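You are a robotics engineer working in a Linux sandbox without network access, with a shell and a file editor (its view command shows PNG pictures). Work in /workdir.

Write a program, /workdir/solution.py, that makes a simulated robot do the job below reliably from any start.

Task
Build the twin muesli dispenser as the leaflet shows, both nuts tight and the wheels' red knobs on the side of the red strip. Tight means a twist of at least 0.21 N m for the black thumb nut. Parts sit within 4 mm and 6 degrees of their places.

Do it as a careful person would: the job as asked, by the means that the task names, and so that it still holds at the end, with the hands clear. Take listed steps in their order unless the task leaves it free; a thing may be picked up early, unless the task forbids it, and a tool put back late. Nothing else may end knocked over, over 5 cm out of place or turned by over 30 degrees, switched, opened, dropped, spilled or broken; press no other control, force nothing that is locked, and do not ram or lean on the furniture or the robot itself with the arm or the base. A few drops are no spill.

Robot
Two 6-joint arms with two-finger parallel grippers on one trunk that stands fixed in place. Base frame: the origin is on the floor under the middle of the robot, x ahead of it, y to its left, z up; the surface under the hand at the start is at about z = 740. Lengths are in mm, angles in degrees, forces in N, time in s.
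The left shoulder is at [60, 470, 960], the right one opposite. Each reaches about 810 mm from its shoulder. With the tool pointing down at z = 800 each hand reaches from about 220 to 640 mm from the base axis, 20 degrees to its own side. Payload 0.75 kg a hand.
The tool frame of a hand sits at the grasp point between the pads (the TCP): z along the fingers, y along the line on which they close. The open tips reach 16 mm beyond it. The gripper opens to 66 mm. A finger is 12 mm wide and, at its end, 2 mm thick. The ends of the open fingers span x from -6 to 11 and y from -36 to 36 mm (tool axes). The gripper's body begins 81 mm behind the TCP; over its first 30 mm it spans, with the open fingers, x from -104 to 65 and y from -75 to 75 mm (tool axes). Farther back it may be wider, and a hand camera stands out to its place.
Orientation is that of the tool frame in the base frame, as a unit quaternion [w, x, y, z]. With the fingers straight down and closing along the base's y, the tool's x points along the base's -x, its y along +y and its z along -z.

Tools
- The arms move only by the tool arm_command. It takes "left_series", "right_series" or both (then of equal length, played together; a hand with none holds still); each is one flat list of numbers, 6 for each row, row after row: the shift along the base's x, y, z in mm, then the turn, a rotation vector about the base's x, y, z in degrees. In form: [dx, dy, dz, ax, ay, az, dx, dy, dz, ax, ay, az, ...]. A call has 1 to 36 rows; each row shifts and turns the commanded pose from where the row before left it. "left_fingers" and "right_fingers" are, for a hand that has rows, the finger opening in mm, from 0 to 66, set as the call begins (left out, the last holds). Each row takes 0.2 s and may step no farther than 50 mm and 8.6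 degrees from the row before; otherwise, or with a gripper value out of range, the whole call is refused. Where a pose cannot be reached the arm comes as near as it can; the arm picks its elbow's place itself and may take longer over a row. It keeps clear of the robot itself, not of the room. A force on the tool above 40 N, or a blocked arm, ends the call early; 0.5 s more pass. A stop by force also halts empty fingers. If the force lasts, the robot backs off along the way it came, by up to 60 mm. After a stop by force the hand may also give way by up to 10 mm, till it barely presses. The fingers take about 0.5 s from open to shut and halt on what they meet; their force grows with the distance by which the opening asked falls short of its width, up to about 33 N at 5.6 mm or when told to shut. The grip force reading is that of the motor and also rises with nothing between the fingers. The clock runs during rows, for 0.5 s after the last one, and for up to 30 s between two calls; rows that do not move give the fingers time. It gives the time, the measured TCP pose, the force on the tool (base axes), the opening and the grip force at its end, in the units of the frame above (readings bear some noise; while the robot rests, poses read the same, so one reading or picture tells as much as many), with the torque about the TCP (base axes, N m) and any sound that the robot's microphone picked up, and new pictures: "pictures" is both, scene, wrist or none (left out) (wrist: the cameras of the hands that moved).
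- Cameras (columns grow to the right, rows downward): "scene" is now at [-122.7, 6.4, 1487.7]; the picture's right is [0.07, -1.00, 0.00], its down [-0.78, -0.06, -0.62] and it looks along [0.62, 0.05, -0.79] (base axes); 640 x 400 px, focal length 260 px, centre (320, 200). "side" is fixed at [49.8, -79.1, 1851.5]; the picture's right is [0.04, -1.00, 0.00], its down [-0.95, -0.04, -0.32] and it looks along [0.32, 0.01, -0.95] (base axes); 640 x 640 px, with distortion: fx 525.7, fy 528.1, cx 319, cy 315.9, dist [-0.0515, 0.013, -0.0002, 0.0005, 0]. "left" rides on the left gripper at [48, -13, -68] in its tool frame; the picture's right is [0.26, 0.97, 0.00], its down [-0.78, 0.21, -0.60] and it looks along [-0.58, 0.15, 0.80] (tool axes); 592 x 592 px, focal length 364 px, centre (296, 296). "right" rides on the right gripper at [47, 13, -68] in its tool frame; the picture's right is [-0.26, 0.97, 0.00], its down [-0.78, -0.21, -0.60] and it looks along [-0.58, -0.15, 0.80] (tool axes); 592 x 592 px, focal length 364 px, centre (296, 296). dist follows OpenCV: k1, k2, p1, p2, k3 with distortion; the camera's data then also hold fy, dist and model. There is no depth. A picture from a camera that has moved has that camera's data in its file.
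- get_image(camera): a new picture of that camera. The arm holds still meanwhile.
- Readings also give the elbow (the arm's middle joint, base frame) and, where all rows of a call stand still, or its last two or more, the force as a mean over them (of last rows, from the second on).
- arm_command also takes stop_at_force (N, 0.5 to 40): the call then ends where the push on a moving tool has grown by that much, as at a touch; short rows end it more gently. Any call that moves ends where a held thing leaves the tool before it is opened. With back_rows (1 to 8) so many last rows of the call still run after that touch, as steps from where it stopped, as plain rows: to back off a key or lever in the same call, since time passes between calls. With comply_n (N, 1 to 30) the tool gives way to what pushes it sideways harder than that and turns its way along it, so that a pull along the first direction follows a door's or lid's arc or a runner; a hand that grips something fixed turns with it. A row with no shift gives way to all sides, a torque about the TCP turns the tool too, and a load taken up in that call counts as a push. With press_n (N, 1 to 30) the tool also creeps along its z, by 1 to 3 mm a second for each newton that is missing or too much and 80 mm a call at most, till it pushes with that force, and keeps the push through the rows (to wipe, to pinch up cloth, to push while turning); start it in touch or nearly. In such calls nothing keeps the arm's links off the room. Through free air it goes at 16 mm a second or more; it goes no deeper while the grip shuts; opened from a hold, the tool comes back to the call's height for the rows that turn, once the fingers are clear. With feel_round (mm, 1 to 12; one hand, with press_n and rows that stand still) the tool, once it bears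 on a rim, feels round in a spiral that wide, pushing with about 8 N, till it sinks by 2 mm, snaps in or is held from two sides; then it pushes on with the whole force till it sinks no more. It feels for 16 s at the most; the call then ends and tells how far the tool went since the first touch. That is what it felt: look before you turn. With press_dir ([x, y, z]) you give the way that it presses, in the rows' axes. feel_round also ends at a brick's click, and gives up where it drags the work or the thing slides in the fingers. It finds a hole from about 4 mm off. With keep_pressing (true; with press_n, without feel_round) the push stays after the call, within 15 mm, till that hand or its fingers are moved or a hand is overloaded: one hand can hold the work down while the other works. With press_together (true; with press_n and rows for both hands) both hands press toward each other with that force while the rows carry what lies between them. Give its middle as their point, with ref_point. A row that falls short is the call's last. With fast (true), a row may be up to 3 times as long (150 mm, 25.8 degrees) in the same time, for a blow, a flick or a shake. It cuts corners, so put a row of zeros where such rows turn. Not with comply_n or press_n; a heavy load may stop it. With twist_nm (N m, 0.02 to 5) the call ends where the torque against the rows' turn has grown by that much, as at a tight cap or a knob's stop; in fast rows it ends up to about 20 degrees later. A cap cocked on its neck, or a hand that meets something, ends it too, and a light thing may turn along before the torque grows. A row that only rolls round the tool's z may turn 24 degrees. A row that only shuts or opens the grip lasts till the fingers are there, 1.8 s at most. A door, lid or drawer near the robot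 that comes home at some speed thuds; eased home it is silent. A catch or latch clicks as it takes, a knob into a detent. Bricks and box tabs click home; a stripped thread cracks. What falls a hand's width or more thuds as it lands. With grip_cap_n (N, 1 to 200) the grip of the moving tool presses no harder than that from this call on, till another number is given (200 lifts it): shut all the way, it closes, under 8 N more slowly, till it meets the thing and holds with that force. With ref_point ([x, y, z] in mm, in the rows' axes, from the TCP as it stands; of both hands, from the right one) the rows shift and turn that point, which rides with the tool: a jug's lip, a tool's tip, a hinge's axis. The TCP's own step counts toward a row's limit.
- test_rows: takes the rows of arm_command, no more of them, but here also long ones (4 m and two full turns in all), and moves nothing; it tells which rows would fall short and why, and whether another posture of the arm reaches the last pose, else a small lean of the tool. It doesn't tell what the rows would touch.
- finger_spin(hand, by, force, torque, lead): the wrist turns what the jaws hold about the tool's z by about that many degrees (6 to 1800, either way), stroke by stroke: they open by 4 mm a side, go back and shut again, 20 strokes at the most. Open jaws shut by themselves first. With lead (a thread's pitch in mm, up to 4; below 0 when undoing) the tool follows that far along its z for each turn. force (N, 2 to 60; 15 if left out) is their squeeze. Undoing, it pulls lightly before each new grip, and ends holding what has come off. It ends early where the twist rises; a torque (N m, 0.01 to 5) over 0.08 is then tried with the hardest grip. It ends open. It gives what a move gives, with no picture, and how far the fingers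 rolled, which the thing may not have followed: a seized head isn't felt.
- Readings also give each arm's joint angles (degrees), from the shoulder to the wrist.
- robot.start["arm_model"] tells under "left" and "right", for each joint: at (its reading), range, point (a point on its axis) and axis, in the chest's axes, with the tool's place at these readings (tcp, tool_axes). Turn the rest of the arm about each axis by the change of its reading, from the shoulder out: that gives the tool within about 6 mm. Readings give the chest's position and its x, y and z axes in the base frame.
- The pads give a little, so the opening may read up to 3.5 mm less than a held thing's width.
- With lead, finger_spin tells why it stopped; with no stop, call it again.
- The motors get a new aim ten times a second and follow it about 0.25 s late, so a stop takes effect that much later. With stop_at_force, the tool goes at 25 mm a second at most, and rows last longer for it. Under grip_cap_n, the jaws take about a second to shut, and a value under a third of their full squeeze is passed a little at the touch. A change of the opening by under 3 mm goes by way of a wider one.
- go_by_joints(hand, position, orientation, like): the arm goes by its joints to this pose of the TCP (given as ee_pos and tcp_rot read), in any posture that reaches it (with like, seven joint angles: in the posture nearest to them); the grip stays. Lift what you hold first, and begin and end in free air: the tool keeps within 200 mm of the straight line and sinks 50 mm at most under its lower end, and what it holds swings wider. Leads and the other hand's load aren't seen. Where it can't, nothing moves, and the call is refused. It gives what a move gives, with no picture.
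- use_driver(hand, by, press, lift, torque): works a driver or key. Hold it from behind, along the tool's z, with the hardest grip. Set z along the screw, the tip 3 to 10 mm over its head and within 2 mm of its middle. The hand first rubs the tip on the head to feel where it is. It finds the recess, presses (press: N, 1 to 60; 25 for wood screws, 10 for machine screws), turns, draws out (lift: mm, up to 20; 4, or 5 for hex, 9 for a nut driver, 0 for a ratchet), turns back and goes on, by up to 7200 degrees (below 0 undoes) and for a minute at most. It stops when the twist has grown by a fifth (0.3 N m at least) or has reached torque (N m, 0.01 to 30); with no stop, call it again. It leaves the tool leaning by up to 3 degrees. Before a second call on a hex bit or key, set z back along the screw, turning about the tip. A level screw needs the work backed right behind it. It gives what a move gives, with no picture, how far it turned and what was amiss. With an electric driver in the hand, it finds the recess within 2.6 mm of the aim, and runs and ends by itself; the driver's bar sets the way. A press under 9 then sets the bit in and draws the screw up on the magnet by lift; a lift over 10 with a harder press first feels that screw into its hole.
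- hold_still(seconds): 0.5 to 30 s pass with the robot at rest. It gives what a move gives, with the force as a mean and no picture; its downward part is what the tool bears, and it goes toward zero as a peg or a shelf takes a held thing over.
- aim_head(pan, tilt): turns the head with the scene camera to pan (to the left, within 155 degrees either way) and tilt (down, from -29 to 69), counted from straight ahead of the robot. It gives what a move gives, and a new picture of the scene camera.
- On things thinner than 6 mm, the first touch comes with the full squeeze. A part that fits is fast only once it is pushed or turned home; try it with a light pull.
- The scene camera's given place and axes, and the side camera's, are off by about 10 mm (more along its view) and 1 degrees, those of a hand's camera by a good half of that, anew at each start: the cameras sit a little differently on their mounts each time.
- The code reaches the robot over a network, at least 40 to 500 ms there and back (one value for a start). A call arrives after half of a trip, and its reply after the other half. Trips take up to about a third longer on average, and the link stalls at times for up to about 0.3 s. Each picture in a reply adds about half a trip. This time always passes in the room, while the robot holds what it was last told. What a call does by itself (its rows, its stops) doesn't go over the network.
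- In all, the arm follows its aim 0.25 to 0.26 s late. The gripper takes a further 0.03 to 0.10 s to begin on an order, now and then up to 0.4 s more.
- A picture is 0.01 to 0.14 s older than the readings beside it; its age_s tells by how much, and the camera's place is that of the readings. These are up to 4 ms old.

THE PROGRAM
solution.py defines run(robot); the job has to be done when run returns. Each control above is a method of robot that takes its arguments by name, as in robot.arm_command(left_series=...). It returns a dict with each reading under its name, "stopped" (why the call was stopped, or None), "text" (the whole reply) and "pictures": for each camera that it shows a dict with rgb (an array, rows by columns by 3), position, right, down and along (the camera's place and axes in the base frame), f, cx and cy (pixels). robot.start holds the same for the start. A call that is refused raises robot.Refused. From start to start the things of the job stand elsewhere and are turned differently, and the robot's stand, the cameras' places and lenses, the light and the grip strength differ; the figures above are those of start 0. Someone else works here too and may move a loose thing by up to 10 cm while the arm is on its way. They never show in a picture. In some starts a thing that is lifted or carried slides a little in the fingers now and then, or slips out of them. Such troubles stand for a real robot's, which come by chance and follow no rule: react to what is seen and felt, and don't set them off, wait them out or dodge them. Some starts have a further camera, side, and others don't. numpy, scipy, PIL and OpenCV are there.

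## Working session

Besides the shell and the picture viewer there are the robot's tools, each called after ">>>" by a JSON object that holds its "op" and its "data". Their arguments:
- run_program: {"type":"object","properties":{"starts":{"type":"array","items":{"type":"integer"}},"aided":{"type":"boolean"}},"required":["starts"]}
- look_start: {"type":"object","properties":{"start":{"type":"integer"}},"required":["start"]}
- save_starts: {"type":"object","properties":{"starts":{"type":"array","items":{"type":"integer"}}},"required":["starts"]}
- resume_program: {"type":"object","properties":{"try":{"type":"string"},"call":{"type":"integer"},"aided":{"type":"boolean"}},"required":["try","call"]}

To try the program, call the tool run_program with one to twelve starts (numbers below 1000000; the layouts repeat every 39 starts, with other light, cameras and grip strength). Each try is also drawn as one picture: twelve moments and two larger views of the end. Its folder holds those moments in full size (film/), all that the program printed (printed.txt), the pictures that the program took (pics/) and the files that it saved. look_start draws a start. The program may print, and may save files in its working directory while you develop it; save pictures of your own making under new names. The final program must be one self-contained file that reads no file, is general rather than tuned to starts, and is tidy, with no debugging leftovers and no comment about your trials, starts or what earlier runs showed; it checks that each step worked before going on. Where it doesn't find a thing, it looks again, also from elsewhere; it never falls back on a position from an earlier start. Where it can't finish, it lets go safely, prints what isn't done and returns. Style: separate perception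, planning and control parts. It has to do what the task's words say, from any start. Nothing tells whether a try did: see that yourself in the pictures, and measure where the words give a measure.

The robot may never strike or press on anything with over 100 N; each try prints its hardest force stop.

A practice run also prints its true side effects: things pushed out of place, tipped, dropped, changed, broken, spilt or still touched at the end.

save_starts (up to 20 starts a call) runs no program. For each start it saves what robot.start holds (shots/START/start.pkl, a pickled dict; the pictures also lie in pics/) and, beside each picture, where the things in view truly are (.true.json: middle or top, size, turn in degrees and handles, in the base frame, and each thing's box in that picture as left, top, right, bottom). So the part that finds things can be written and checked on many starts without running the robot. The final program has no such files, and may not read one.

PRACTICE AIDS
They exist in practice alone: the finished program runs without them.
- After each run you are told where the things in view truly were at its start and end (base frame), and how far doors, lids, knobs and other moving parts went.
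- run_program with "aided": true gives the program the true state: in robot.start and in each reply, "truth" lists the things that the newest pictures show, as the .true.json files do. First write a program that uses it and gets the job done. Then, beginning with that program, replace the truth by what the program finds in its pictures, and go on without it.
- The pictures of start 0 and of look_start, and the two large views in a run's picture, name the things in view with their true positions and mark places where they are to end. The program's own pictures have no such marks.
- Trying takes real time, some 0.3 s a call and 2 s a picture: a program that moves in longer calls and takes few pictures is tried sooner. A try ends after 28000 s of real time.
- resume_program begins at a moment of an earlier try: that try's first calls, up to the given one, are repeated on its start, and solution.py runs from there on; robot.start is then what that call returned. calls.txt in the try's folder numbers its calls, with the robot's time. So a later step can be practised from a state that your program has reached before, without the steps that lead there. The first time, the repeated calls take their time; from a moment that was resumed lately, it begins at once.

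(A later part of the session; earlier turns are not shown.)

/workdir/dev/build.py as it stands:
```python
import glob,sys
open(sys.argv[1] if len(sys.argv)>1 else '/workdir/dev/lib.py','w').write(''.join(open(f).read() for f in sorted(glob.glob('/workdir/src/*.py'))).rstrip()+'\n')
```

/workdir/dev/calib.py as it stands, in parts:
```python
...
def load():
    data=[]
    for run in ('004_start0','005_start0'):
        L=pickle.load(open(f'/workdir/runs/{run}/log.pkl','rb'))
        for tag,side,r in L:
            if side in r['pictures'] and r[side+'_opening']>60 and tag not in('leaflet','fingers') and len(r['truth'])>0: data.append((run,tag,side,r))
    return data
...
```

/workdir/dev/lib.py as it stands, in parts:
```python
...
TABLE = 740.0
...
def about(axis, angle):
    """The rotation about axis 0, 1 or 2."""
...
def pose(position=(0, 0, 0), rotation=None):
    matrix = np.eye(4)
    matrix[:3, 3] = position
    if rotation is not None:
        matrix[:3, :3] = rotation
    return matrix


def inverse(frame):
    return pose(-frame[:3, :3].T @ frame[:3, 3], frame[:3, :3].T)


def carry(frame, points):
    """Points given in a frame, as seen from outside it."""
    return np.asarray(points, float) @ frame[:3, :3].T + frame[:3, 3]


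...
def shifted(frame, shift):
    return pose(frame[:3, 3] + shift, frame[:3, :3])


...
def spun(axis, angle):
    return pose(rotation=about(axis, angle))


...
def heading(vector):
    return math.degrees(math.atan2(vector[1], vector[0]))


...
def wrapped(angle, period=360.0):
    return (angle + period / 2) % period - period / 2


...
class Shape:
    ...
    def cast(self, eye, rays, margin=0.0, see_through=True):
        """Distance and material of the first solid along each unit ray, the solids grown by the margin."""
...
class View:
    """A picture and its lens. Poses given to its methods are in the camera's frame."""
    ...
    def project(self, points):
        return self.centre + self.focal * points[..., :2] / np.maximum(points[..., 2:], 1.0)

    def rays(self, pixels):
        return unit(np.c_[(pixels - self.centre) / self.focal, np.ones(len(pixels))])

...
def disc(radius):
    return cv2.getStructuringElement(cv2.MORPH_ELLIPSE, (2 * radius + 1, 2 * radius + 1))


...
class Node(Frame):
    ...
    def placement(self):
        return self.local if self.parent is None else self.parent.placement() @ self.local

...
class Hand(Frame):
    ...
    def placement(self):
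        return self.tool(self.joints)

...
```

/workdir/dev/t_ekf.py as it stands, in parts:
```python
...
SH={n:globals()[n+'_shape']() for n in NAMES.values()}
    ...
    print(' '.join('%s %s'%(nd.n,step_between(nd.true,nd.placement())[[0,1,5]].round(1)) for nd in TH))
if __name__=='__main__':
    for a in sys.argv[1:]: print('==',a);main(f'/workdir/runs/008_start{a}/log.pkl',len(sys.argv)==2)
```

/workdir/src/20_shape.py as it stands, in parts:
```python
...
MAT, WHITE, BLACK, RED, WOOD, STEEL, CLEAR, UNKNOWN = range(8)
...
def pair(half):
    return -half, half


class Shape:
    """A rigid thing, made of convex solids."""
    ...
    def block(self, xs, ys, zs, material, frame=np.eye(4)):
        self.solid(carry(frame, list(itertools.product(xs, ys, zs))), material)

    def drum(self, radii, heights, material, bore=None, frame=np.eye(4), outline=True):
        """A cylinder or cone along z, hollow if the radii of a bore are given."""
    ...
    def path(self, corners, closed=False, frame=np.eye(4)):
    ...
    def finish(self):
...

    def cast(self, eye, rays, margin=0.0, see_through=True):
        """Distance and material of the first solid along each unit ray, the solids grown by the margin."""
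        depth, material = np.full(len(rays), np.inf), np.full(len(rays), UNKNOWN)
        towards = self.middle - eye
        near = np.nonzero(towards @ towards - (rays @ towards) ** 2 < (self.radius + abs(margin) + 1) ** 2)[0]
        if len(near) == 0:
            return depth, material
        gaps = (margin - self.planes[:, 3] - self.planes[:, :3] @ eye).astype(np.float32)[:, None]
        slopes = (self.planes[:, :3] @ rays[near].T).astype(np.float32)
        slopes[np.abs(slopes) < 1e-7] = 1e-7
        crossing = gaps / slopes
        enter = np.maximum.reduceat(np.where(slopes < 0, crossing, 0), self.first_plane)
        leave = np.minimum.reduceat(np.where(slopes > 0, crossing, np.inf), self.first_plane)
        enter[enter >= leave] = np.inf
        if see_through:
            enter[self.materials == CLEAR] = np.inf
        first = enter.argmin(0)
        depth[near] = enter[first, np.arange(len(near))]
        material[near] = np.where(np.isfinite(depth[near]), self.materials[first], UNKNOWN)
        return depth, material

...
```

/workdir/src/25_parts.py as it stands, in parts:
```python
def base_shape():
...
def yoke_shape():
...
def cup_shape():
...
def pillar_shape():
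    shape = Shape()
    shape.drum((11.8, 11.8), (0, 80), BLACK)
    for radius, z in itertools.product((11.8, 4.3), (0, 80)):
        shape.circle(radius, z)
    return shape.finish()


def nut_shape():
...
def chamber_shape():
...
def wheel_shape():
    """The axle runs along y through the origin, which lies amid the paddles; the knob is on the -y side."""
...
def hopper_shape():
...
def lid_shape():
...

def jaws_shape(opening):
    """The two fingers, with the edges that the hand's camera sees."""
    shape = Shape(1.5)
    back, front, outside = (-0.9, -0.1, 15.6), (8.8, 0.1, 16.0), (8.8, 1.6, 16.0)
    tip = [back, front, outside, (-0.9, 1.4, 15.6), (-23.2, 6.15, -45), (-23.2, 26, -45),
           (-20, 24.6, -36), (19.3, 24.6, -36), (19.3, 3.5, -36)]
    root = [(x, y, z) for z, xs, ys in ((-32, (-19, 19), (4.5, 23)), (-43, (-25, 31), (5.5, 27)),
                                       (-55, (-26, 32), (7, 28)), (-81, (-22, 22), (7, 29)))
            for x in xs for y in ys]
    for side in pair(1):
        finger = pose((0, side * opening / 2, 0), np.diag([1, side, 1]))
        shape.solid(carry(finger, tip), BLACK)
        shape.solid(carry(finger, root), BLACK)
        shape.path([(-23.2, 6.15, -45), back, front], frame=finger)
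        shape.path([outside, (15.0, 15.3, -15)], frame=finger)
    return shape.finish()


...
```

View /workdir/tmp/a.png

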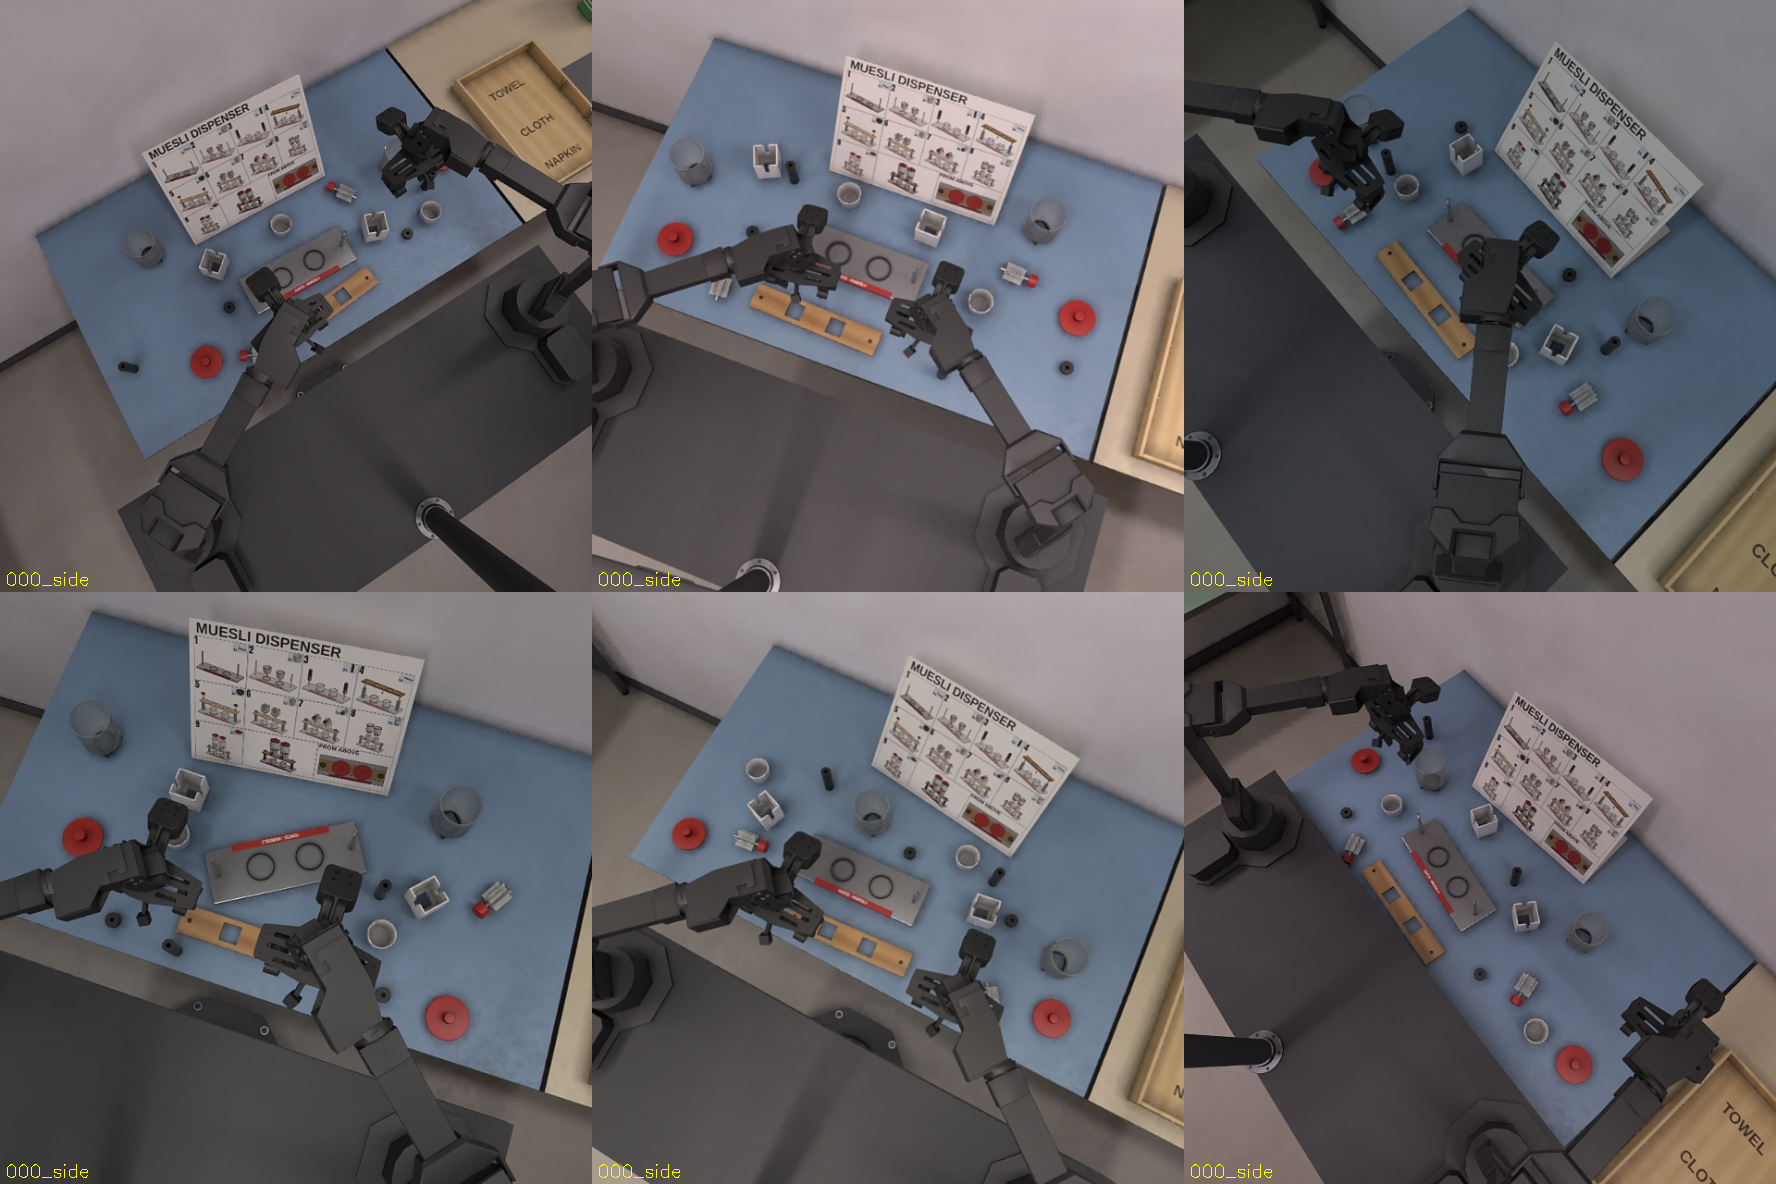

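```bash
cd /workdir/dev && export OMP_NUM_THREADS=1 && cat > t_col.py <<'E'
from t_ekf import *
D=pickle.load(open('../tmp/scenes.pkl','rb'))
S={}
for f,(r,C,objs) in D.items():
    v=View(r['pictures']['scene']);rgb=r['pictures']['scene']['rgb'].astype(np.float32)+8
    F=np.stack([np.log(rgb.mean(2)),np.log(rgb[...,2]/rgb[...,0]),np.log(rgb[...,0]/rgb[...,1])],-1).reshape(-1,3)
    px=np.indices((400,640))[::-1].reshape(2,-1).T;rays=v.rays(px);w=rays@C[:3,:3].T;P=C[:3,3]+w*((740-C[2,3])/w[:,2])[:,None]
    lab=np.full(len(px),'',object);dep=np.full(len(px),np.inf)
    lab[(P[:,0]>280)&(P[:,0]<620)&(abs(P[:,1])<420)]='mat'
    for n,T in objs:
        T=inverse(C)@T;d,m=SH[n].cast(inverse(T)[:3,3],rays@T[:3,:3],0,False)
        d2,m2=SH[n].cast(inverse(T)[:3,3],rays@T[:3,:3],0,True);m=np.where(np.isfinite(d2),m2,m)
        k=d<dep;dep[k]=d[k];lab[k]=[n+str(x) for x in m[k]]
    m0=np.median(F[lab=='mat'],0);print(m0,end=' ')
    for l in set(lab)-{''}: S.setdefault(l,[]).append(F[lab==l]-m0)
print()
for l in sorted(S):
    X=np.vstack(S[l]);print('%-9s n%5d'%(l,len(X)/12),'10%',np.percentile(X,10,0),'med',np.median(X,0),'90%',np.percentile(X,90,0),'start sd',np.std([np.median(x,0) for x in S[l]],0))
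pickle.dump(S,open('../tmp/col.pkl','wb'))
im=np.zeros((800,1400,3),np.uint8);cols={'mat':(255,128,0),'1':(255,255,255),'2':(90,90,90),'3':(0,0,255),'4':(0,180,255),'5':(255,0,255),'6':(0,255,0)}
for l in sorted(S,key=lambda l:l!='mat'):
    X=np.vstack(S[l]);X=X[np.random.permutation(len(X))[:(20000 if l=='mat' else 3000)]];c=cols.get(l,None) or cols[l[-1]]
    for x in X:
        for p in((int(500+x[1]*280),int(250-x[0]*300)),(int(1250+x[1]*280),int(650-x[2]*350))):
            if 0<=p[0]<1400 and 0<=p[1]<800: im[p[1],p[0]]=c
cv2.imwrite('../tmp/a.png',im)
E
python t_col.py
```

```text
[ 4.74  0.37 -0.19] [ 4.81  0.23 -0.12] [ 4.67  0.24 -0.11] [ 4.82  0.28 -0.14] [ 4.73  0.19 -0.08] [ 4.69  0.28 -0.13] [ 5.03  0.23 -0.1 ] [ 4.82  0.35 -0.16] [ 4.67  0.31 -0.13] [ 4.83  0.34 -0.16] [ 4.87  0.33 -0.18] [ 4.95  0.28 -0.14] 
base2     n  140 10% [-1.85 -0.44  0.17] med [-1.06 -0.33  0.2 ] 90% [-0.63 -0.29  0.28] start sd [0.24 0.04 0.03]
base3     n  279 10% [-1.03 -1.41  0.44] med [-0.43 -1.03  0.91] 90% [ 0.12 -0.57  1.22] start sd [0.08 0.12 0.11]
base5     n 2167 10% [-0.32 -0.34  0.13] med [-0.1  -0.32  0.18] 90% [-0.04 -0.23  0.19] start sd [0.02 0.01 0.  ]
chamber1  n 1019 10% [-0.25 -0.36  0.13] med [ 0.08 -0.3   0.17] 90% [ 0.31 -0.23  0.19] start sd [0.03 0.02 0.01]
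cup1      n  567 10% [-0.32 -0.37  0.1 ] med [-0.08 -0.31  0.17] 90% [ 0.28 -0.17  0.19] start sd [0.03 0.02 0.01]
hopper2   n  270 10% [-1.28 -0.29  0.02] med [-0.52 -0.23  0.12] 90% [-0.25  0.01  0.15] start sd [0.07 0.03 0.01]
hopper6   n 1320 10% [-0.38 -0.22  0.06] med [-0.13 -0.16  0.08] 90% [ 0.01 -0.1   0.12] start sd [0.04 0.02 0.01]
lid2      n    0 10% [-0.88 -0.83  0.57] med [-0.77 -0.74  0.72] 90% [-0.52 -0.59  0.84] start sd [0.18 0.09 0.09]
lid3      n  906 10% [-0.62 -1.61  0.92] med [-0.44 -1.49  1.25] 90% [-0.31 -1.02  1.36] start sd [0.03 0.03 0.02]
mat       n15207 10% [-0.18 -0.04 -0.01] med [0. 0. 0.] 90% [0.07 0.02 0.03] start sd [0. 0. 0.]
nut2      n  134 10% [-1.7  -0.31 -0.05] med [-0.99 -0.12  0.09] 90% [-0.73  0.13  0.18] start sd [0.11 0.07 0.03]
pillar2   n  300 10% [-1.47 -0.26 -0.05] med [-1.22 -0.07  0.06] 90% [-0.69  0.12  0.16] start sd [0.05 0.03 0.02]
wheel1    n  370 10% [-0.28 -0.33  0.11] med [ 0.09 -0.31  0.15] 90% [ 0.26 -0.22  0.17] start sd [0.03 0.01 0.  ]
wheel3    n  147 10% [-1.01 -1.4   0.31] med [-0.55 -1.05  0.93] 90% [-0.24 -0.34  1.21] start sd [0.11 0.23 0.22]
wheel5    n   26 10% [-0.7  -0.56  0.08] med [-0.19 -0.28  0.15] 90% [ 0.42 -0.13  0.44] start sd [0.14 0.02 0.03]
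yoke4     n 1674 10% [-0.77 -1.01  0.29] med [-0.06 -0.92  0.41] 90% [ 0.06 -0.57  0.45] start sd [0.14 0.07 0.02]
```

View /workdir/tmp/a.png

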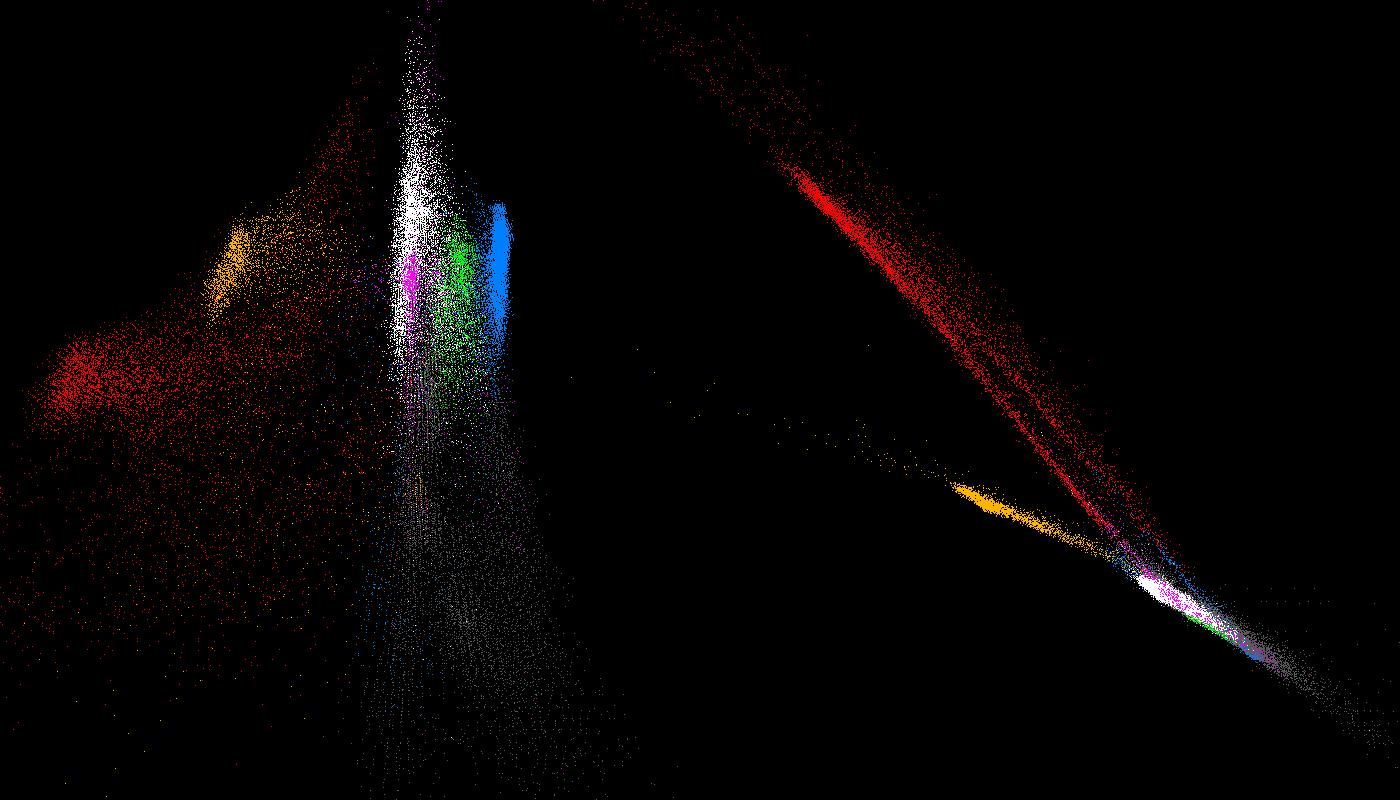

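```bash
cd /workdir && export OMP_NUM_THREADS=1 && python - <<'E'
s=open('src/25_parts.py').read()
s=s.replace('''def jaws_shape(opening):''','''def leaflet_shape():
    """The card leans back along x from its foot."""
    shape = Shape(8.0)
    card = spun(1, 30)
    shape.block((0, 3), pair(212), (0, 303), WHITE, card)
    shape.path([(0, -212, 0), (0, 212, 0), (0, 212, 303), (0, -212, 303)], closed=True, frame=card)
    return shape.finish()


def jaws_shape(opening):''')
s=s.rstrip()+'''


def link_shape(radius, length):
    shape = Shape()
    shape.drum((radius, radius), (-radius, length + radius / 2), BLACK, outline=False)
    return shape.finish()


'''
open('src/25_parts.py','w').write(s)
E
cat > src/27_kinds.py <<'E'
# ---------------------------------------------------------------------------
# The kinds of things, and where the leaflet puts them
# ---------------------------------------------------------------------------

@dataclass(eq=False)
class Kind:
    """A kind of thing. It looks the same when turned by the period about its axis; a round one has period 0."""
    name: str
    shape: Shape
    material: int
    count: int
    period: float
    axis: int = 2
    rests: list = field(default_factory=lambda: [np.eye(4)])

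    def twins(self, step=15):
        """The turns that leave the thing looking the same."""
        return [spun(self.axis, angle) for angle in np.arange(0, 360, self.period or step)]

    def yaw_period(self, rest):
        """The same period for turns on the table."""
        return self.period if abs(rest[2, self.axis]) > 0.99 else 360


def lying(shape, rotation):
    return pose((0, 0, -(shape.hull @ rotation[2]).min()), rotation)


LEAFLET = Kind("leaflet", leaflet_shape(), WHITE, 1, 360)
BASE = Kind("base", base_shape(), STEEL, 1, 360)
CUP = Kind("cup", cup_shape(), WHITE, 2, 0)
PILLAR = Kind("pillar", pillar_shape(), BLACK, 2, 0)
YOKE = Kind("yoke", yoke_shape(), WOOD, 1, 180)
NUT = Kind("nut", nut_shape(), BLACK, 2, 0)
CHAMBER = Kind("chamber", chamber_shape(), WHITE, 2, 180)
WHEEL = Kind("wheel", wheel_shape(), WHITE, 2, 60, axis=1, rests=[pose((0, 0, 18.4))])
HOPPER = Kind("hopper", hopper_shape(), CLEAR, 2, 90)
LID = Kind("lid", lid_shape(), RED, 2, 0)
KINDS = [LEAFLET, BASE, YOKE, CUP, PILLAR, NUT, CHAMBER, WHEEL, HOPPER, LID]


E
cat > src/32_survey.py <<'E'
# ---------------------------------------------------------------------------
# Perception: finding things on the mat by their colours
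# ---------------------------------------------------------------------------

# For each material: the logarithms of its lightness, blueness and redness beside the mat's, then their spreads.
TINTS = np.array([
    [-0.05, 0.0, 0.0, 0.25, 0.045, 0.04],
    [0.03, -0.31, 0.0, 0.32, 0.065, 0.04],
    [-1.2, -0.17, 0.0, 0.38, 0.18, 0.06],
    [-0.5, -1.25, 0.45, 0.40, 0.35, 0.18],
    [-0.15, -0.88, -0.04, 0.35, 0.16, 0.06],
    [-0.08, -0.31, 0.0, 0.30, 0.06, 0.04],
    [-0.15, -0.16, 0.0, 0.22, 0.055, 0.04],
])


@dataclass
class Find:
    kind: Kind
    placement: np.ndarray
    gain: float = 0.0
    quality: float = 0.0


class Survey:
    """Explains a picture's colours as things that rest on the mat. Poses are in the robot's frame."""

    def __init__(self, view, camera):
        self.view, self.camera = view, camera
        self.step = max(1, round(2.2 * view.focal / (camera[2, 3] - TABLE)))
        size = view.size // self.step
        rgb, hidden = (cv2.resize(image[:size[1] * self.step, :size[0] * self.step], size, interpolation=cv2.INTER_AREA)
                       for image in (view.rgb, view.hidden.astype(np.float32)))
        cells = np.moveaxis(np.indices(size[::-1])[::-1], 0, -1)
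        self.rays = view.rays(self.pixel(cells.reshape(-1, 2))).reshape(*size[::-1], 3) @ camera[:3, :3].T
        self.fits = self.material_fits(rgb, (hidden == 0) & (self.rays[..., 2] < -0.2))
        self.explained = self.fits[MAT].copy()
        self.depth = np.full(size[::-1], np.inf)

    def pixel(self, cells):
        return (cells + 0.5) * self.step - 0.5

    def cell(self, points):
        return (self.view.project(carry(inverse(self.camera), points)) + 0.5) / self.step - 0.5

    def point_at(self, cell, height):
        ray = self.camera[:3, :3] @ self.view.rays(self.pixel(np.array([cell])))[0]
        return self.camera[:3, 3] + ray * (height - self.camera[2, 3]) / min(ray[2], -0.05)

    def material_fits(self, rgb, shown):
        """For each material, how well it fits each pixel; all zero off the mat."""
        r, g, b = np.moveaxis(np.log(rgb + 8), -1, 0)
        tints = np.stack([np.log(rgb.mean(-1) + 8), b - r, r - g + 0.5 * (b - r)], -1)
        lit = shown & (tints[..., 0] > 3.7)
        self.mat = np.zeros(shown.shape, np.uint8)
        if lit.sum() < 100:
            return np.zeros((len(TINTS), *shown.shape), np.float32)
        blue = (lit & (tints[..., 1] > np.percentile(tints[lit, 1], 96) - 0.1)).astype(np.uint8)
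        blue = cv2.morphologyEx(blue, cv2.MORPH_OPEN, disc(2))
        if blue.any():
            tints -= np.median(tints[blue > 0], 0)
            cv2.fillConvexPoly(self.mat, cv2.convexHull(cv2.findNonZero(blue)), 1)
        self.mat = cv2.erode(self.mat, disc(1)) * shown
        distances = (((tints - TINTS[:, None, None, :3]) / TINTS[:, None, None, 3:]) ** 2).sum(-1)
        return (np.log(np.exp(-distances / 2) + 0.02) * self.mat).astype(np.float32)

    def render(self, shape, placement):
        """The part of the picture that a thing covers, with the depths and materials there; or None."""
        corners = self.cell(carry(placement, shape.hull))
        low = np.maximum(np.floor(corners.min(0)), 0).astype(int)
        high = np.minimum(np.ceil(corners.max(0)) + 1, self.depth.shape[::-1]).astype(int)
        if np.any(high <= low):
            return None
        window = slice(low[1], high[1]), slice(low[0], high[0])
        rays = self.rays[window]
        depth, material = shape.cast(carry(inverse(placement), self.camera[:3, 3]),
                                     rays.reshape(-1, 3) @ placement[:3, :3], tinted=True)
        return window, depth.reshape(rays.shape[:2]), material.reshape(rays.shape[:2])

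    def changes(self, shape, placement):
        """The pixels at which a thing would show, its depth there and how well it would fit them."""
        drawn = self.render(shape, placement)
        if drawn is None:
            return (np.zeros(0, int),) * 2, np.zeros(0), np.zeros(0), 0
        window, depth, material = drawn
        shows = (depth < self.depth[window]) & ((material != CLEAR) | np.isinf(self.depth[window]))
        rows, columns = np.nonzero(shows & (self.mat[window] > 0))
        where = rows + window[0].start, columns + window[1].start
        material = material[rows, columns]
        depth = np.where(material == CLEAR, 1e6, depth[rows, columns])
        return where, depth, self.fits[(material, *where)], np.isfinite(drawn[1]).sum()

    def explain(self, shape, placement):
        where, depth, fits, _ = self.changes(shape, placement)
        self.depth[where], self.explained[where] = depth, np.maximum(fits, -0.5)

    def weigh(self, find):
        where, _, fits, area = self.changes(find.kind.shape, find.placement)
        find.gain = float((fits - self.explained[where]).sum())
        find.quality = find.gain / max(len(fits), 0.4 * area, 8)
        return find

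    def slide(self, kind, placement, reach):
        """Shifts a thing over the table, within the reach in cells, to where it explains the most."""
        drawn = self.render(kind.shape, placement)
        if drawn is None:
            return Find(kind, placement, -np.inf)
        (rows, columns), depth, material = drawn
        height, width = self.depth.shape
        around = np.ix_(np.clip(np.arange(rows.start - reach, rows.stop + reach), 0, height - 1),
                        np.clip(np.arange(columns.start - reach, columns.stop + reach), 0, width - 1))
        middle = carry(placement, kind.shape.middle)
        free = self.depth[around] > np.linalg.norm(middle - self.camera[:3, 3])
        gains = np.zeros((2 * reach + 1,) * 2, np.float32)
        for m in np.unique(material[np.isfinite(depth)]):
            evidence = (self.fits[m][around] - self.explained[around]) * free
            gains += cv2.matchTemplate(evidence, (material == m).astype(np.float32), cv2.TM_CCORR)
        _, gain, _, peak = cv2.minMaxLoc(gains)
        moved = self.point_at(self.cell(middle) + peak - reach, middle[2])
        return Find(kind, shifted(placement, moved - middle), gain)

    def seeds(self, kind, count):
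        """Cells amid unexplained patches of the kind's material."""
        evidence = np.maximum(self.fits[kind.material] - self.explained, 0)
        width = 0.25 * np.median(np.ptp(kind.shape.hull, axis=0)) / 3.0
        smooth = cv2.GaussianBlur(evidence, (0, 0), max(width, 1.5))
        rows, columns = np.nonzero((smooth == cv2.dilate(smooth, disc(int(width) + 3))) & (smooth > 0.6))
        order = np.argsort(-smooth[rows, columns])[:count]
        return np.c_[columns, rows][order]

    def fit(self, kind, rest, cell):
        """The best pose of a resting thing that covers this cell."""
        middle = carry(rest, kind.shape.middle)
        spot = self.point_at(cell, TABLE + middle[2])
        span = kind.shape.radius * self.view.focal / self.step / np.linalg.norm(spot - self.camera[:3, 3])
        period, step = kind.yaw_period(rest), min(30.0, 1500 / kind.shape.radius)
        yaws = np.arange(-21, 22, 7) if kind is LEAFLET else np.arange(0, period or 1, step)
        poses = [pose(spot, about(2, yaw)) @ pose(-middle) @ rest for yaw in yaws]
        best = max((self.slide(kind, placement, int(0.6 * span) + 3) for placement in poses), key=lambda f: f.gain)
        for change in (0, step / 2, step / 4, step / 8) if period else (0, 0):
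            centre = pose(carry(best.placement, kind.shape.middle))
            poses = [centre @ spun(2, yaw) @ inverse(centre) @ best.placement for yaw in {-change, 0, change}]
            best = max((self.slide(kind, placement, int(0.15 * span) + 2) for placement in poses), key=lambda f: f.gain)
        return self.weigh(best)

    def search(self, wanted, fallen=False):
        """Finds things of the wanted kinds, which are listed once for each; the large ones first."""
        wanted, finds = list(wanted), []
        for group in [LEAFLET], [BASE], [YOKE], KINDS[3:], KINDS[3:]:
            offers = [self.fit(kind, rest, cell) for kind in group if kind in wanted
                      for cell in self.seeds(kind, 4 if kind.count == 1 else 10)
                      for rest in kind.rests[:None if fallen else 1]]
            while offers := [o for o in map(self.weigh, offers) if o.kind in wanted and o.quality > 0.9]:
                best = max(offers, key=lambda find: find.gain)
                offers = [offer for offer in offers if offer is not best]
                wanted.remove(best.kind)
                finds.append(best)
                self.explain(best.kind.shape, best.placement)
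        return finds


E
python - <<'E'
s=open('/workdir/src/20_shape.py').read()
s=s.replace('''    def cast(self, eye, rays, margin=0.0, see_through=True):
        """Distance and material of the first solid along each unit ray, the solids grown by the margin."""''','''    def cast(self, eye, rays, margin=0.0, tinted=False):
        """Distance and material of the first opaque solid along each unit ray, the solids grown by the margin.

        If tinted, a clear solid counts where there is no opaque one.
        """''')
s=s.replace('''        if see_through:
            enter[self.materials == CLEAR] = np.inf
        first = enter.argmin(0)
''','''        clear = (self.materials == CLEAR)[:, None]
        if not tinted:
            enter[clear[:, 0]] = np.inf
        first = (enter + 1e4 * clear).argmin(0)
''')
open('/workdir/src/20_shape.py','w').write(s)
E
python dev/build.py && cd dev && cat > t_survey.py <<'E'
from t_ekf import *
D=pickle.load(open('../tmp/scenes.pkl','rb'));ims=[]
def show(v,C,finds,scale=1):
    im=cv2.resize(v.rgb[...,::-1].astype(np.uint8),None,fx=scale,fy=scale)
    for f in finds:
        uv=(v.project(carry(inverse(C)@f.placement,f.kind.shape.hull))+.5)*scale
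        cv2.polylines(im,[cv2.convexHull(uv.astype(np.int32))],True,(0,255,0));cv2.putText(im,f.kind.name[:2],tuple(uv.min(0).astype(int)),0,.4,(0,255,255))
    return im
def judge(finds,objs):
    txt='';left=list(objs)
    for f in finds:
        if f.kind is LEAFLET: txt+=' leaf q%.1f %s'%(f.quality,np.r_[f.placement[:2,3],heading(f.placement[:,0])].round());continue
        c=[(np.linalg.norm((T-f.placement)[:2,3]),i) for i,(n,T) in enumerate(left) if n==f.kind.name]
        d,i=min(c) if c else (999,0)
        if d>25: txt+=' FALSE %s q%.1f %s'%(f.kind.name,f.quality,f.placement[:2,3].round());continue
        T=left.pop(i)[1];p=f.kind.yaw_period(np.eye(4));e=wrapped(heading(f.placement[:,0])-heading(T[:,0]),90 if f.kind is CHAMBER else p) if p else 0
        txt+=' %s q%.1f %.0f'%(f.kind.name[:2],f.quality,d)+('/%.0f°'%e if p else '')
    return txt,[n for n,T in left]
if __name__=='__main__':
  for f,(r,C,objs) in D.items():
    v=View(r['pictures']['scene']);t0=time.time()
    finds=Survey(v,C).search([k for k in KINDS for _ in range(k.count)])
    print(f[-11:-8],'%.1fs'%(time.time()-t0),*judge(finds,objs),flush=True)
    ims.append(show(v,C,finds)[70:300,90:550])
  cv2.imwrite('../tmp/a.png',np.vstack([np.hstack(ims[i:i+3]) for i in range(0,12,3)]))
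E
python t_survey.py
```

```text
rt0 13.8s  leaf q2.5 [631.  -2. -16.] ba q3.1 1/-0° yo q3.3 2/0° ho q2.3 4/5° ho q2.7 3/-7° ch q3.4 3/-4° li q3.4 2 li q3.4 1 cu q3.0 2 cu q3.1 3 wh q3.2 1/-2° ch q1.9 2/0° wh q3.1 2/-3° pi q2.4 2 nu q2.3 2 FALSE nut q2.0 [583. -53.] ['pillar', 'nut']
rt1 7.8s  leaf q2.8 [669. -55.   7.] ba q3.1 2/-0° yo q3.3 2/0° ch q3.1 2/1° ho q2.6 3/-6° ho q2.8 2/4° ch q3.4 1/-0° li q3.3 2 li q3.4 2 wh q3.1 2/2° cu q3.1 2 wh q3.1 2/-2° cu q3.1 8 pi q2.4 3 pi q2.7 0 nu q3.0 1 nu q2.2 2 []
t10 8.8s  leaf q2.7 [694. -26.   8.] ba q3.1 2/0° yo q3.2 1/0° ho q3.0 3/-2° ho q2.9 4/-5° li q3.4 2 ch q3.2 1/-1° li q3.3 1 FALSE chamber q2.9 [559. 149.] cu q3.1 3 wh q3.2 2/1° wh q3.1 0/-1° cu q2.1 6 pi q2.9 2 pi q2.2 0 nu q3.0 1 nu q2.9 0 ['chamber']
t11 15.5s  leaf q2.6 [711. 138.   6.] ba q2.9 2/0° yo q3.3 2/-0° ho q3.0 1/-2° ho q3.0 1/2° li q3.3 0 ch q3.2 1/-1° ch q2.8 3/-1° wh q3.3 2/-1° wh q3.2 1/1° li q3.4 0 cu q2.9 4 cu q3.0 3 pi q3.1 1 pi q2.2 2 nu q3.0 2 nu q2.9 3 []
t13 8.3s  leaf q2.6 [686. -84.   7.] ba q3.1 1/1° yo q3.3 1/0° ho q3.0 1/-5° ho q2.9 4/-3° ch q3.1 4/-3° ch q3.3 0/1° li q3.3 2 li q3.3 3 cu q3.1 4 wh q3.2 2/1° cu q3.1 1 wh q3.3 1/1° pi q2.9 1 pi q2.8 1 nu q2.6 3 nu q3.1 2 []
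t14 7.2s  leaf q2.8 [746. -33.   0.] ba q3.0 2/0° yo q3.2 1/0° ho q2.7 4/-9° ho q2.1 3/8° ch q3.2 2/1° li q3.3 1 ch q3.1 0/1° li q3.2 3 wh q3.2 1/0° cu q2.9 7 cu q2.8 2 wh q3.1 1/-5° pi q2.6 1 pi q2.3 3 nu q2.7 4 nu q2.4 3 []
t18 6.1s  leaf q2.7 [752.  50.  -9.] ba q3.0 3/1° yo q3.2 3/-0° ho q2.8 2/2° ho q2.9 6/-10° ch q3.2 3/0° li q3.4 1 li q3.4 2 ch q3.3 3/-1° wh q3.2 1/1° wh q3.0 2/-2° cu q2.8 7 pi q2.8 2 pi q2.7 7 nu q3.1 1 nu q3.1 2 cu q3.1 5 []
t21 9.7s  leaf q2.7 [611.  62.   7.] ba q3.2 1/0° yo q3.3 3/1° ho q3.1 1/0° ho q2.9 3/1° li q3.4 2 ch q3.4 1/-4° li q3.3 0 cu q3.2 4 ch q2.5 5/-3° cu q3.0 3 wh q3.3 2/-2° wh q3.5 1/3° pi q2.7 3 pi q2.8 2 nu q2.8 1 nu q2.7 2 []
t24 9.6s  leaf q2.5 [642.  24.   8.] ba q3.1 1/-0° yo q3.3 1/1° ch q3.4 2/2° ho q3.0 2/1° ho q2.9 2/3° li q3.4 1 li q3.4 2 ch q3.4 1/0° wh q3.3 3/-2° cu q3.2 5 wh q3.0 3/4° cu q3.1 2 pi q3.1 1 nu q3.0 2 nu q3.0 0 pi q1.0 4 []
t25 8.6s  leaf q2.6 [676. 161.   4.] ba q3.2 1/0° yo q3.3 2/-0° ho q2.9 1/9° ho q3.1 3/-2° ch q3.3 1/1° li q3.5 1 li q3.3 2 ch q3.0 0/-8° cu q3.1 2 wh q3.2 1/2° cu q2.9 3 wh q3.0 4/1° pi q3.0 2 pi q1.8 3 nu q2.7 2 nu q2.5 2 []
t27 12.9s  leaf q2.6 [717.  -6.  -1.] ba q3.2 0/-0° yo q3.3 1/-0° ho q3.1 1/-2° ho q2.8 2/-1° ch q3.2 2/-2° li q3.4 1 li q3.4 1 ch q3.4 1/-1° cu q3.2 2 wh q3.2 3/-0° cu q3.2 3 wh q3.3 1/-1° pi q3.0 2 pi q3.0 1 nu q3.1 3 nu q3.0 3 []
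rt5 7.7s  leaf q2.7 [695.  -5.   1.] ba q3.1 2/-0° yo q3.3 2/0° ho q3.0 3/-6° ho q2.8 1/4° li q3.3 2 ch q3.3 1/-3° li q3.3 2 wh q3.2 1/1° ch q2.6 4/-7° cu q3.0 4 wh q2.9 3/-1° pi q2.8 2 cu q2.2 5 pi q3.1 1 nu q2.8 1 nu q3.0 2 []
```

```bash
cd /workdir && export OMP_NUM_THREADS=1 && python - <<'E'
s=open('src/32_survey.py').read()
a=s.index('    def fit(self');
s=s[:a]+'''    def turned(self, find, yaws, reach):
        """The best of a find's poses after some turns about its middle, each with a slide by a share of its size."""
        middle = pose(carry(find.placement, find.kind.shape.middle))
        distance = np.linalg.norm((middle - self.camera)[:3, 3])
        cells = int(reach * find.kind.shape.radius * self.view.focal / self.step / distance) + 2
        poses = [middle @ spun(2, yaw) @ inverse(middle) @ find.placement for yaw in yaws]
        return max((self.slide(find.kind, placement, cells) for placement in poses), key=lambda found: found.gain)

    def fit(self, kind, rest, cell):
        """The best pose of a resting thing that covers this cell."""
        middle = carry(rest, kind.shape.middle)
        find = Find(kind, pose(self.point_at(cell, TABLE + middle[2]) - middle) @ rest)
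        period, step = kind.yaw_period(rest), min(30.0, 1800 / kind.shape.radius)
        find = self.turned(find, [0] if kind is LEAFLET else np.arange(0, period or 1, step), 0.7)
        return self.weigh(self.turned(find, [0], 0.2))

    def polish(self, find):
        period, step = find.kind.yaw_period(find.placement), min(30.0, 1800 / find.kind.shape.radius)
        for change in (step, step, step / 2, step / 4, step / 8) if period else (0,):
            find = self.turned(find, {-change, 0, change}, 0.2)
        return self.weigh(find)

    def search(self, wanted, fallen=False):
        """Finds things of the wanted kinds, which are listed once for each; the large ones first."""
        wanted, finds = list(wanted), []
        for group in [LEAFLET], [BASE], [YOKE], KINDS[3:], KINDS[3:]:
            offers = [self.fit(kind, rest, cell) for kind in group if kind in wanted
                      for cell in self.seeds(kind, 3 if kind.count == 1 else 10)
                      for rest in kind.rests[:None if fallen else 1]]
            while offers := [o for o in map(self.weigh, offers) if o.kind in wanted and o.quality > 0.8]:
                offers.sort(key=lambda offer: offer.gain * offer.quality)
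                best = self.polish(offers.pop())
                wanted.remove(best.kind)
                finds.append(best)
                self.explain(best.kind.shape, best.placement)
        return finds


'''
open('src/32_survey.py','w').write(s)
E
python dev/build.py && cd dev && python t_survey.py | cut -c1-260
```

```text
rt0 4.8s  leaf q2.8 [647. -23.  -3.] ba q3.1 1/0° yo q3.3 2/0° ch q3.4 3/-4° li q3.4 2 ho q2.3 4/5° ho q2.7 3/-8° ch q3.3 3/6° li q3.4 1 cu q3.1 3 cu q3.0 2 wh q3.2 1/-2° wh q3.1 2/-3° pi q2.4 2 pi q1.6 2 nu q2.3 2 nu q1.9 2 []
rt1 3.7s  leaf q2.8 [669. -55.   7.] ba q3.1 2/-0° yo q3.3 2/1° ch q3.2 2/-2° ho q2.8 2/6° ho q2.6 3/2° ch q3.3 1/-5° li q3.3 2 li q3.4 2 wh q3.1 2/2° cu q3.1 2 wh q3.1 2/-2° cu q3.1 8 pi q2.7 0 pi q2.4 3 nu q3.0 1 nu q2.2 2 []
t10 6.1s  leaf q2.7 [694. -26.   8.] ba q3.1 2/-0° yo q3.3 1/-0° ho q3.0 3/-3° li q3.4 2 ho q2.9 4/-4° ch q3.2 1/-1° li q3.3 1 FALSE chamber q2.9 [559. 149.] cu q3.1 3 wh q3.2 2/1° wh q3.1 0/-1° pi q2.9 2 cu q2.2 2 pi q2.3 0 nu q3.0 1 nu q2.9 0 ['chamber']
t11 12.1s  leaf q2.6 [711. 138.   5.] ba q2.9 2/1° yo q3.3 2/-0° ho q3.0 1/-1° ho q3.0 1/0° li q3.3 0 ch q3.2 1/-0° ch q2.8 3/0° wh q3.3 2/-1° li q3.4 0 wh q3.2 1/1° cu q2.9 4 cu q3.0 3 pi q3.1 1 pi q2.1 2 nu q3.0 2 nu q2.9 3 []
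t13 10.3s  leaf q2.6 [686. -84.   7.] ba q3.1 1/0° yo q3.3 1/0° ho q3.0 1/-5° ho q3.0 4/6° ch q3.3 0/2° li q3.3 2 ch q3.1 4/-4° li q3.3 3 cu q3.1 4 wh q3.2 2/1° cu q3.1 1 wh q3.3 1/1° pi q2.9 2 pi q2.8 1 nu q2.6 3 nu q3.1 2 []
t14 6.9s  leaf q2.8 [746. -33.   0.] ba q3.0 2/1° yo q3.2 1/1° ho q2.6 4/-6° ch q3.1 2/4° li q3.3 1 ch q3.1 0/6° ho q2.1 3/5° li q3.2 3 wh q3.2 1/0° cu q2.9 7 cu q2.8 2 wh q3.0 1/-5° pi q2.6 1 pi q2.3 3 nu q2.7 4 nu q2.4 3 []
t18 5.2s  leaf q2.6 [752.  49.  -8.] ba q3.0 3/1° yo q3.2 3/-0° ho q2.8 2/-2° li q3.4 1 li q3.4 2 ch q3.2 8/2° ch q3.3 3/-0° ho q2.9 6/-10° wh q3.2 1/1° wh q3.0 2/-2° cu q2.9 7 pi q2.8 2 pi q2.6 7 nu q3.1 1 nu q3.1 2 cu q3.2 5 []
t21 7.5s  leaf q2.7 [611.  62.   7.] ba q3.2 1/0° yo q3.3 3/1° ho q3.1 1/2° ho q2.9 3/-13° li q3.4 2 ch q3.5 1/1° li q3.3 0 cu q3.2 4 cu q3.0 3 wh q3.5 1/3° ch q2.5 2/-1° wh q3.3 2/-2° pi q2.7 3 pi q2.8 2 nu q2.8 1 nu q2.7 2 []
t24 13.6s  leaf q2.5 [642.  24.   8.] ba q3.1 1/0° yo q3.3 1/0° ch q3.4 2/2° ho q3.0 3/-4° li q3.4 1 li q3.4 2 ho q2.9 2/2° ch q3.4 1/2° wh q3.3 3/-2° cu q3.2 5 wh q3.0 3/4° cu q3.1 2 pi q3.1 1 nu q3.0 2 nu q3.0 0 pi q1.1 4 []
t25 13.1s  leaf q2.6 [676. 161.   3.] ba q3.2 1/1° yo q3.3 2/1° ch q3.3 1/-0° ho q3.1 3/-4° ho q2.9 1/9° li q3.5 1 li q3.3 2 ch q3.1 0/6° cu q3.1 2 wh q3.2 1/2° cu q2.9 3 wh q3.0 4/1° pi q3.0 2 pi q1.8 3 nu q2.7 2 nu q2.5 2 []
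t27 9.6s  leaf q2.6 [717.  -6.  -2.] ba q3.2 0/-0° yo q3.3 1/-0° ho q3.0 1/1° ch q3.2 2/-1° ho q2.8 2/-6° li q3.4 1 li q3.4 1 cu q3.2 2 ch q3.4 1/-1° wh q3.2 3/-0° cu q3.2 3 wh q3.3 1/-1° pi q3.0 2 pi q3.0 1 nu q3.1 3 nu q3.0 3 []
rt5 6.7s  leaf q2.7 [695.  -5.   1.] ba q3.1 2/1° yo q3.3 2/0° ho q2.9 3/3° ho q2.8 1/4° li q3.3 2 li q3.3 2 ch q3.0 1/6° FALSE cup q3.7 [624. -72.] wh q3.2 1/1° cu q3.0 4 wh q2.9 3/-1° pi q2.8 2 pi q3.1 1 nu q3.0 2 nu q2.8 1 FALSE chamber q1.2 [642. 133.] ['c
```

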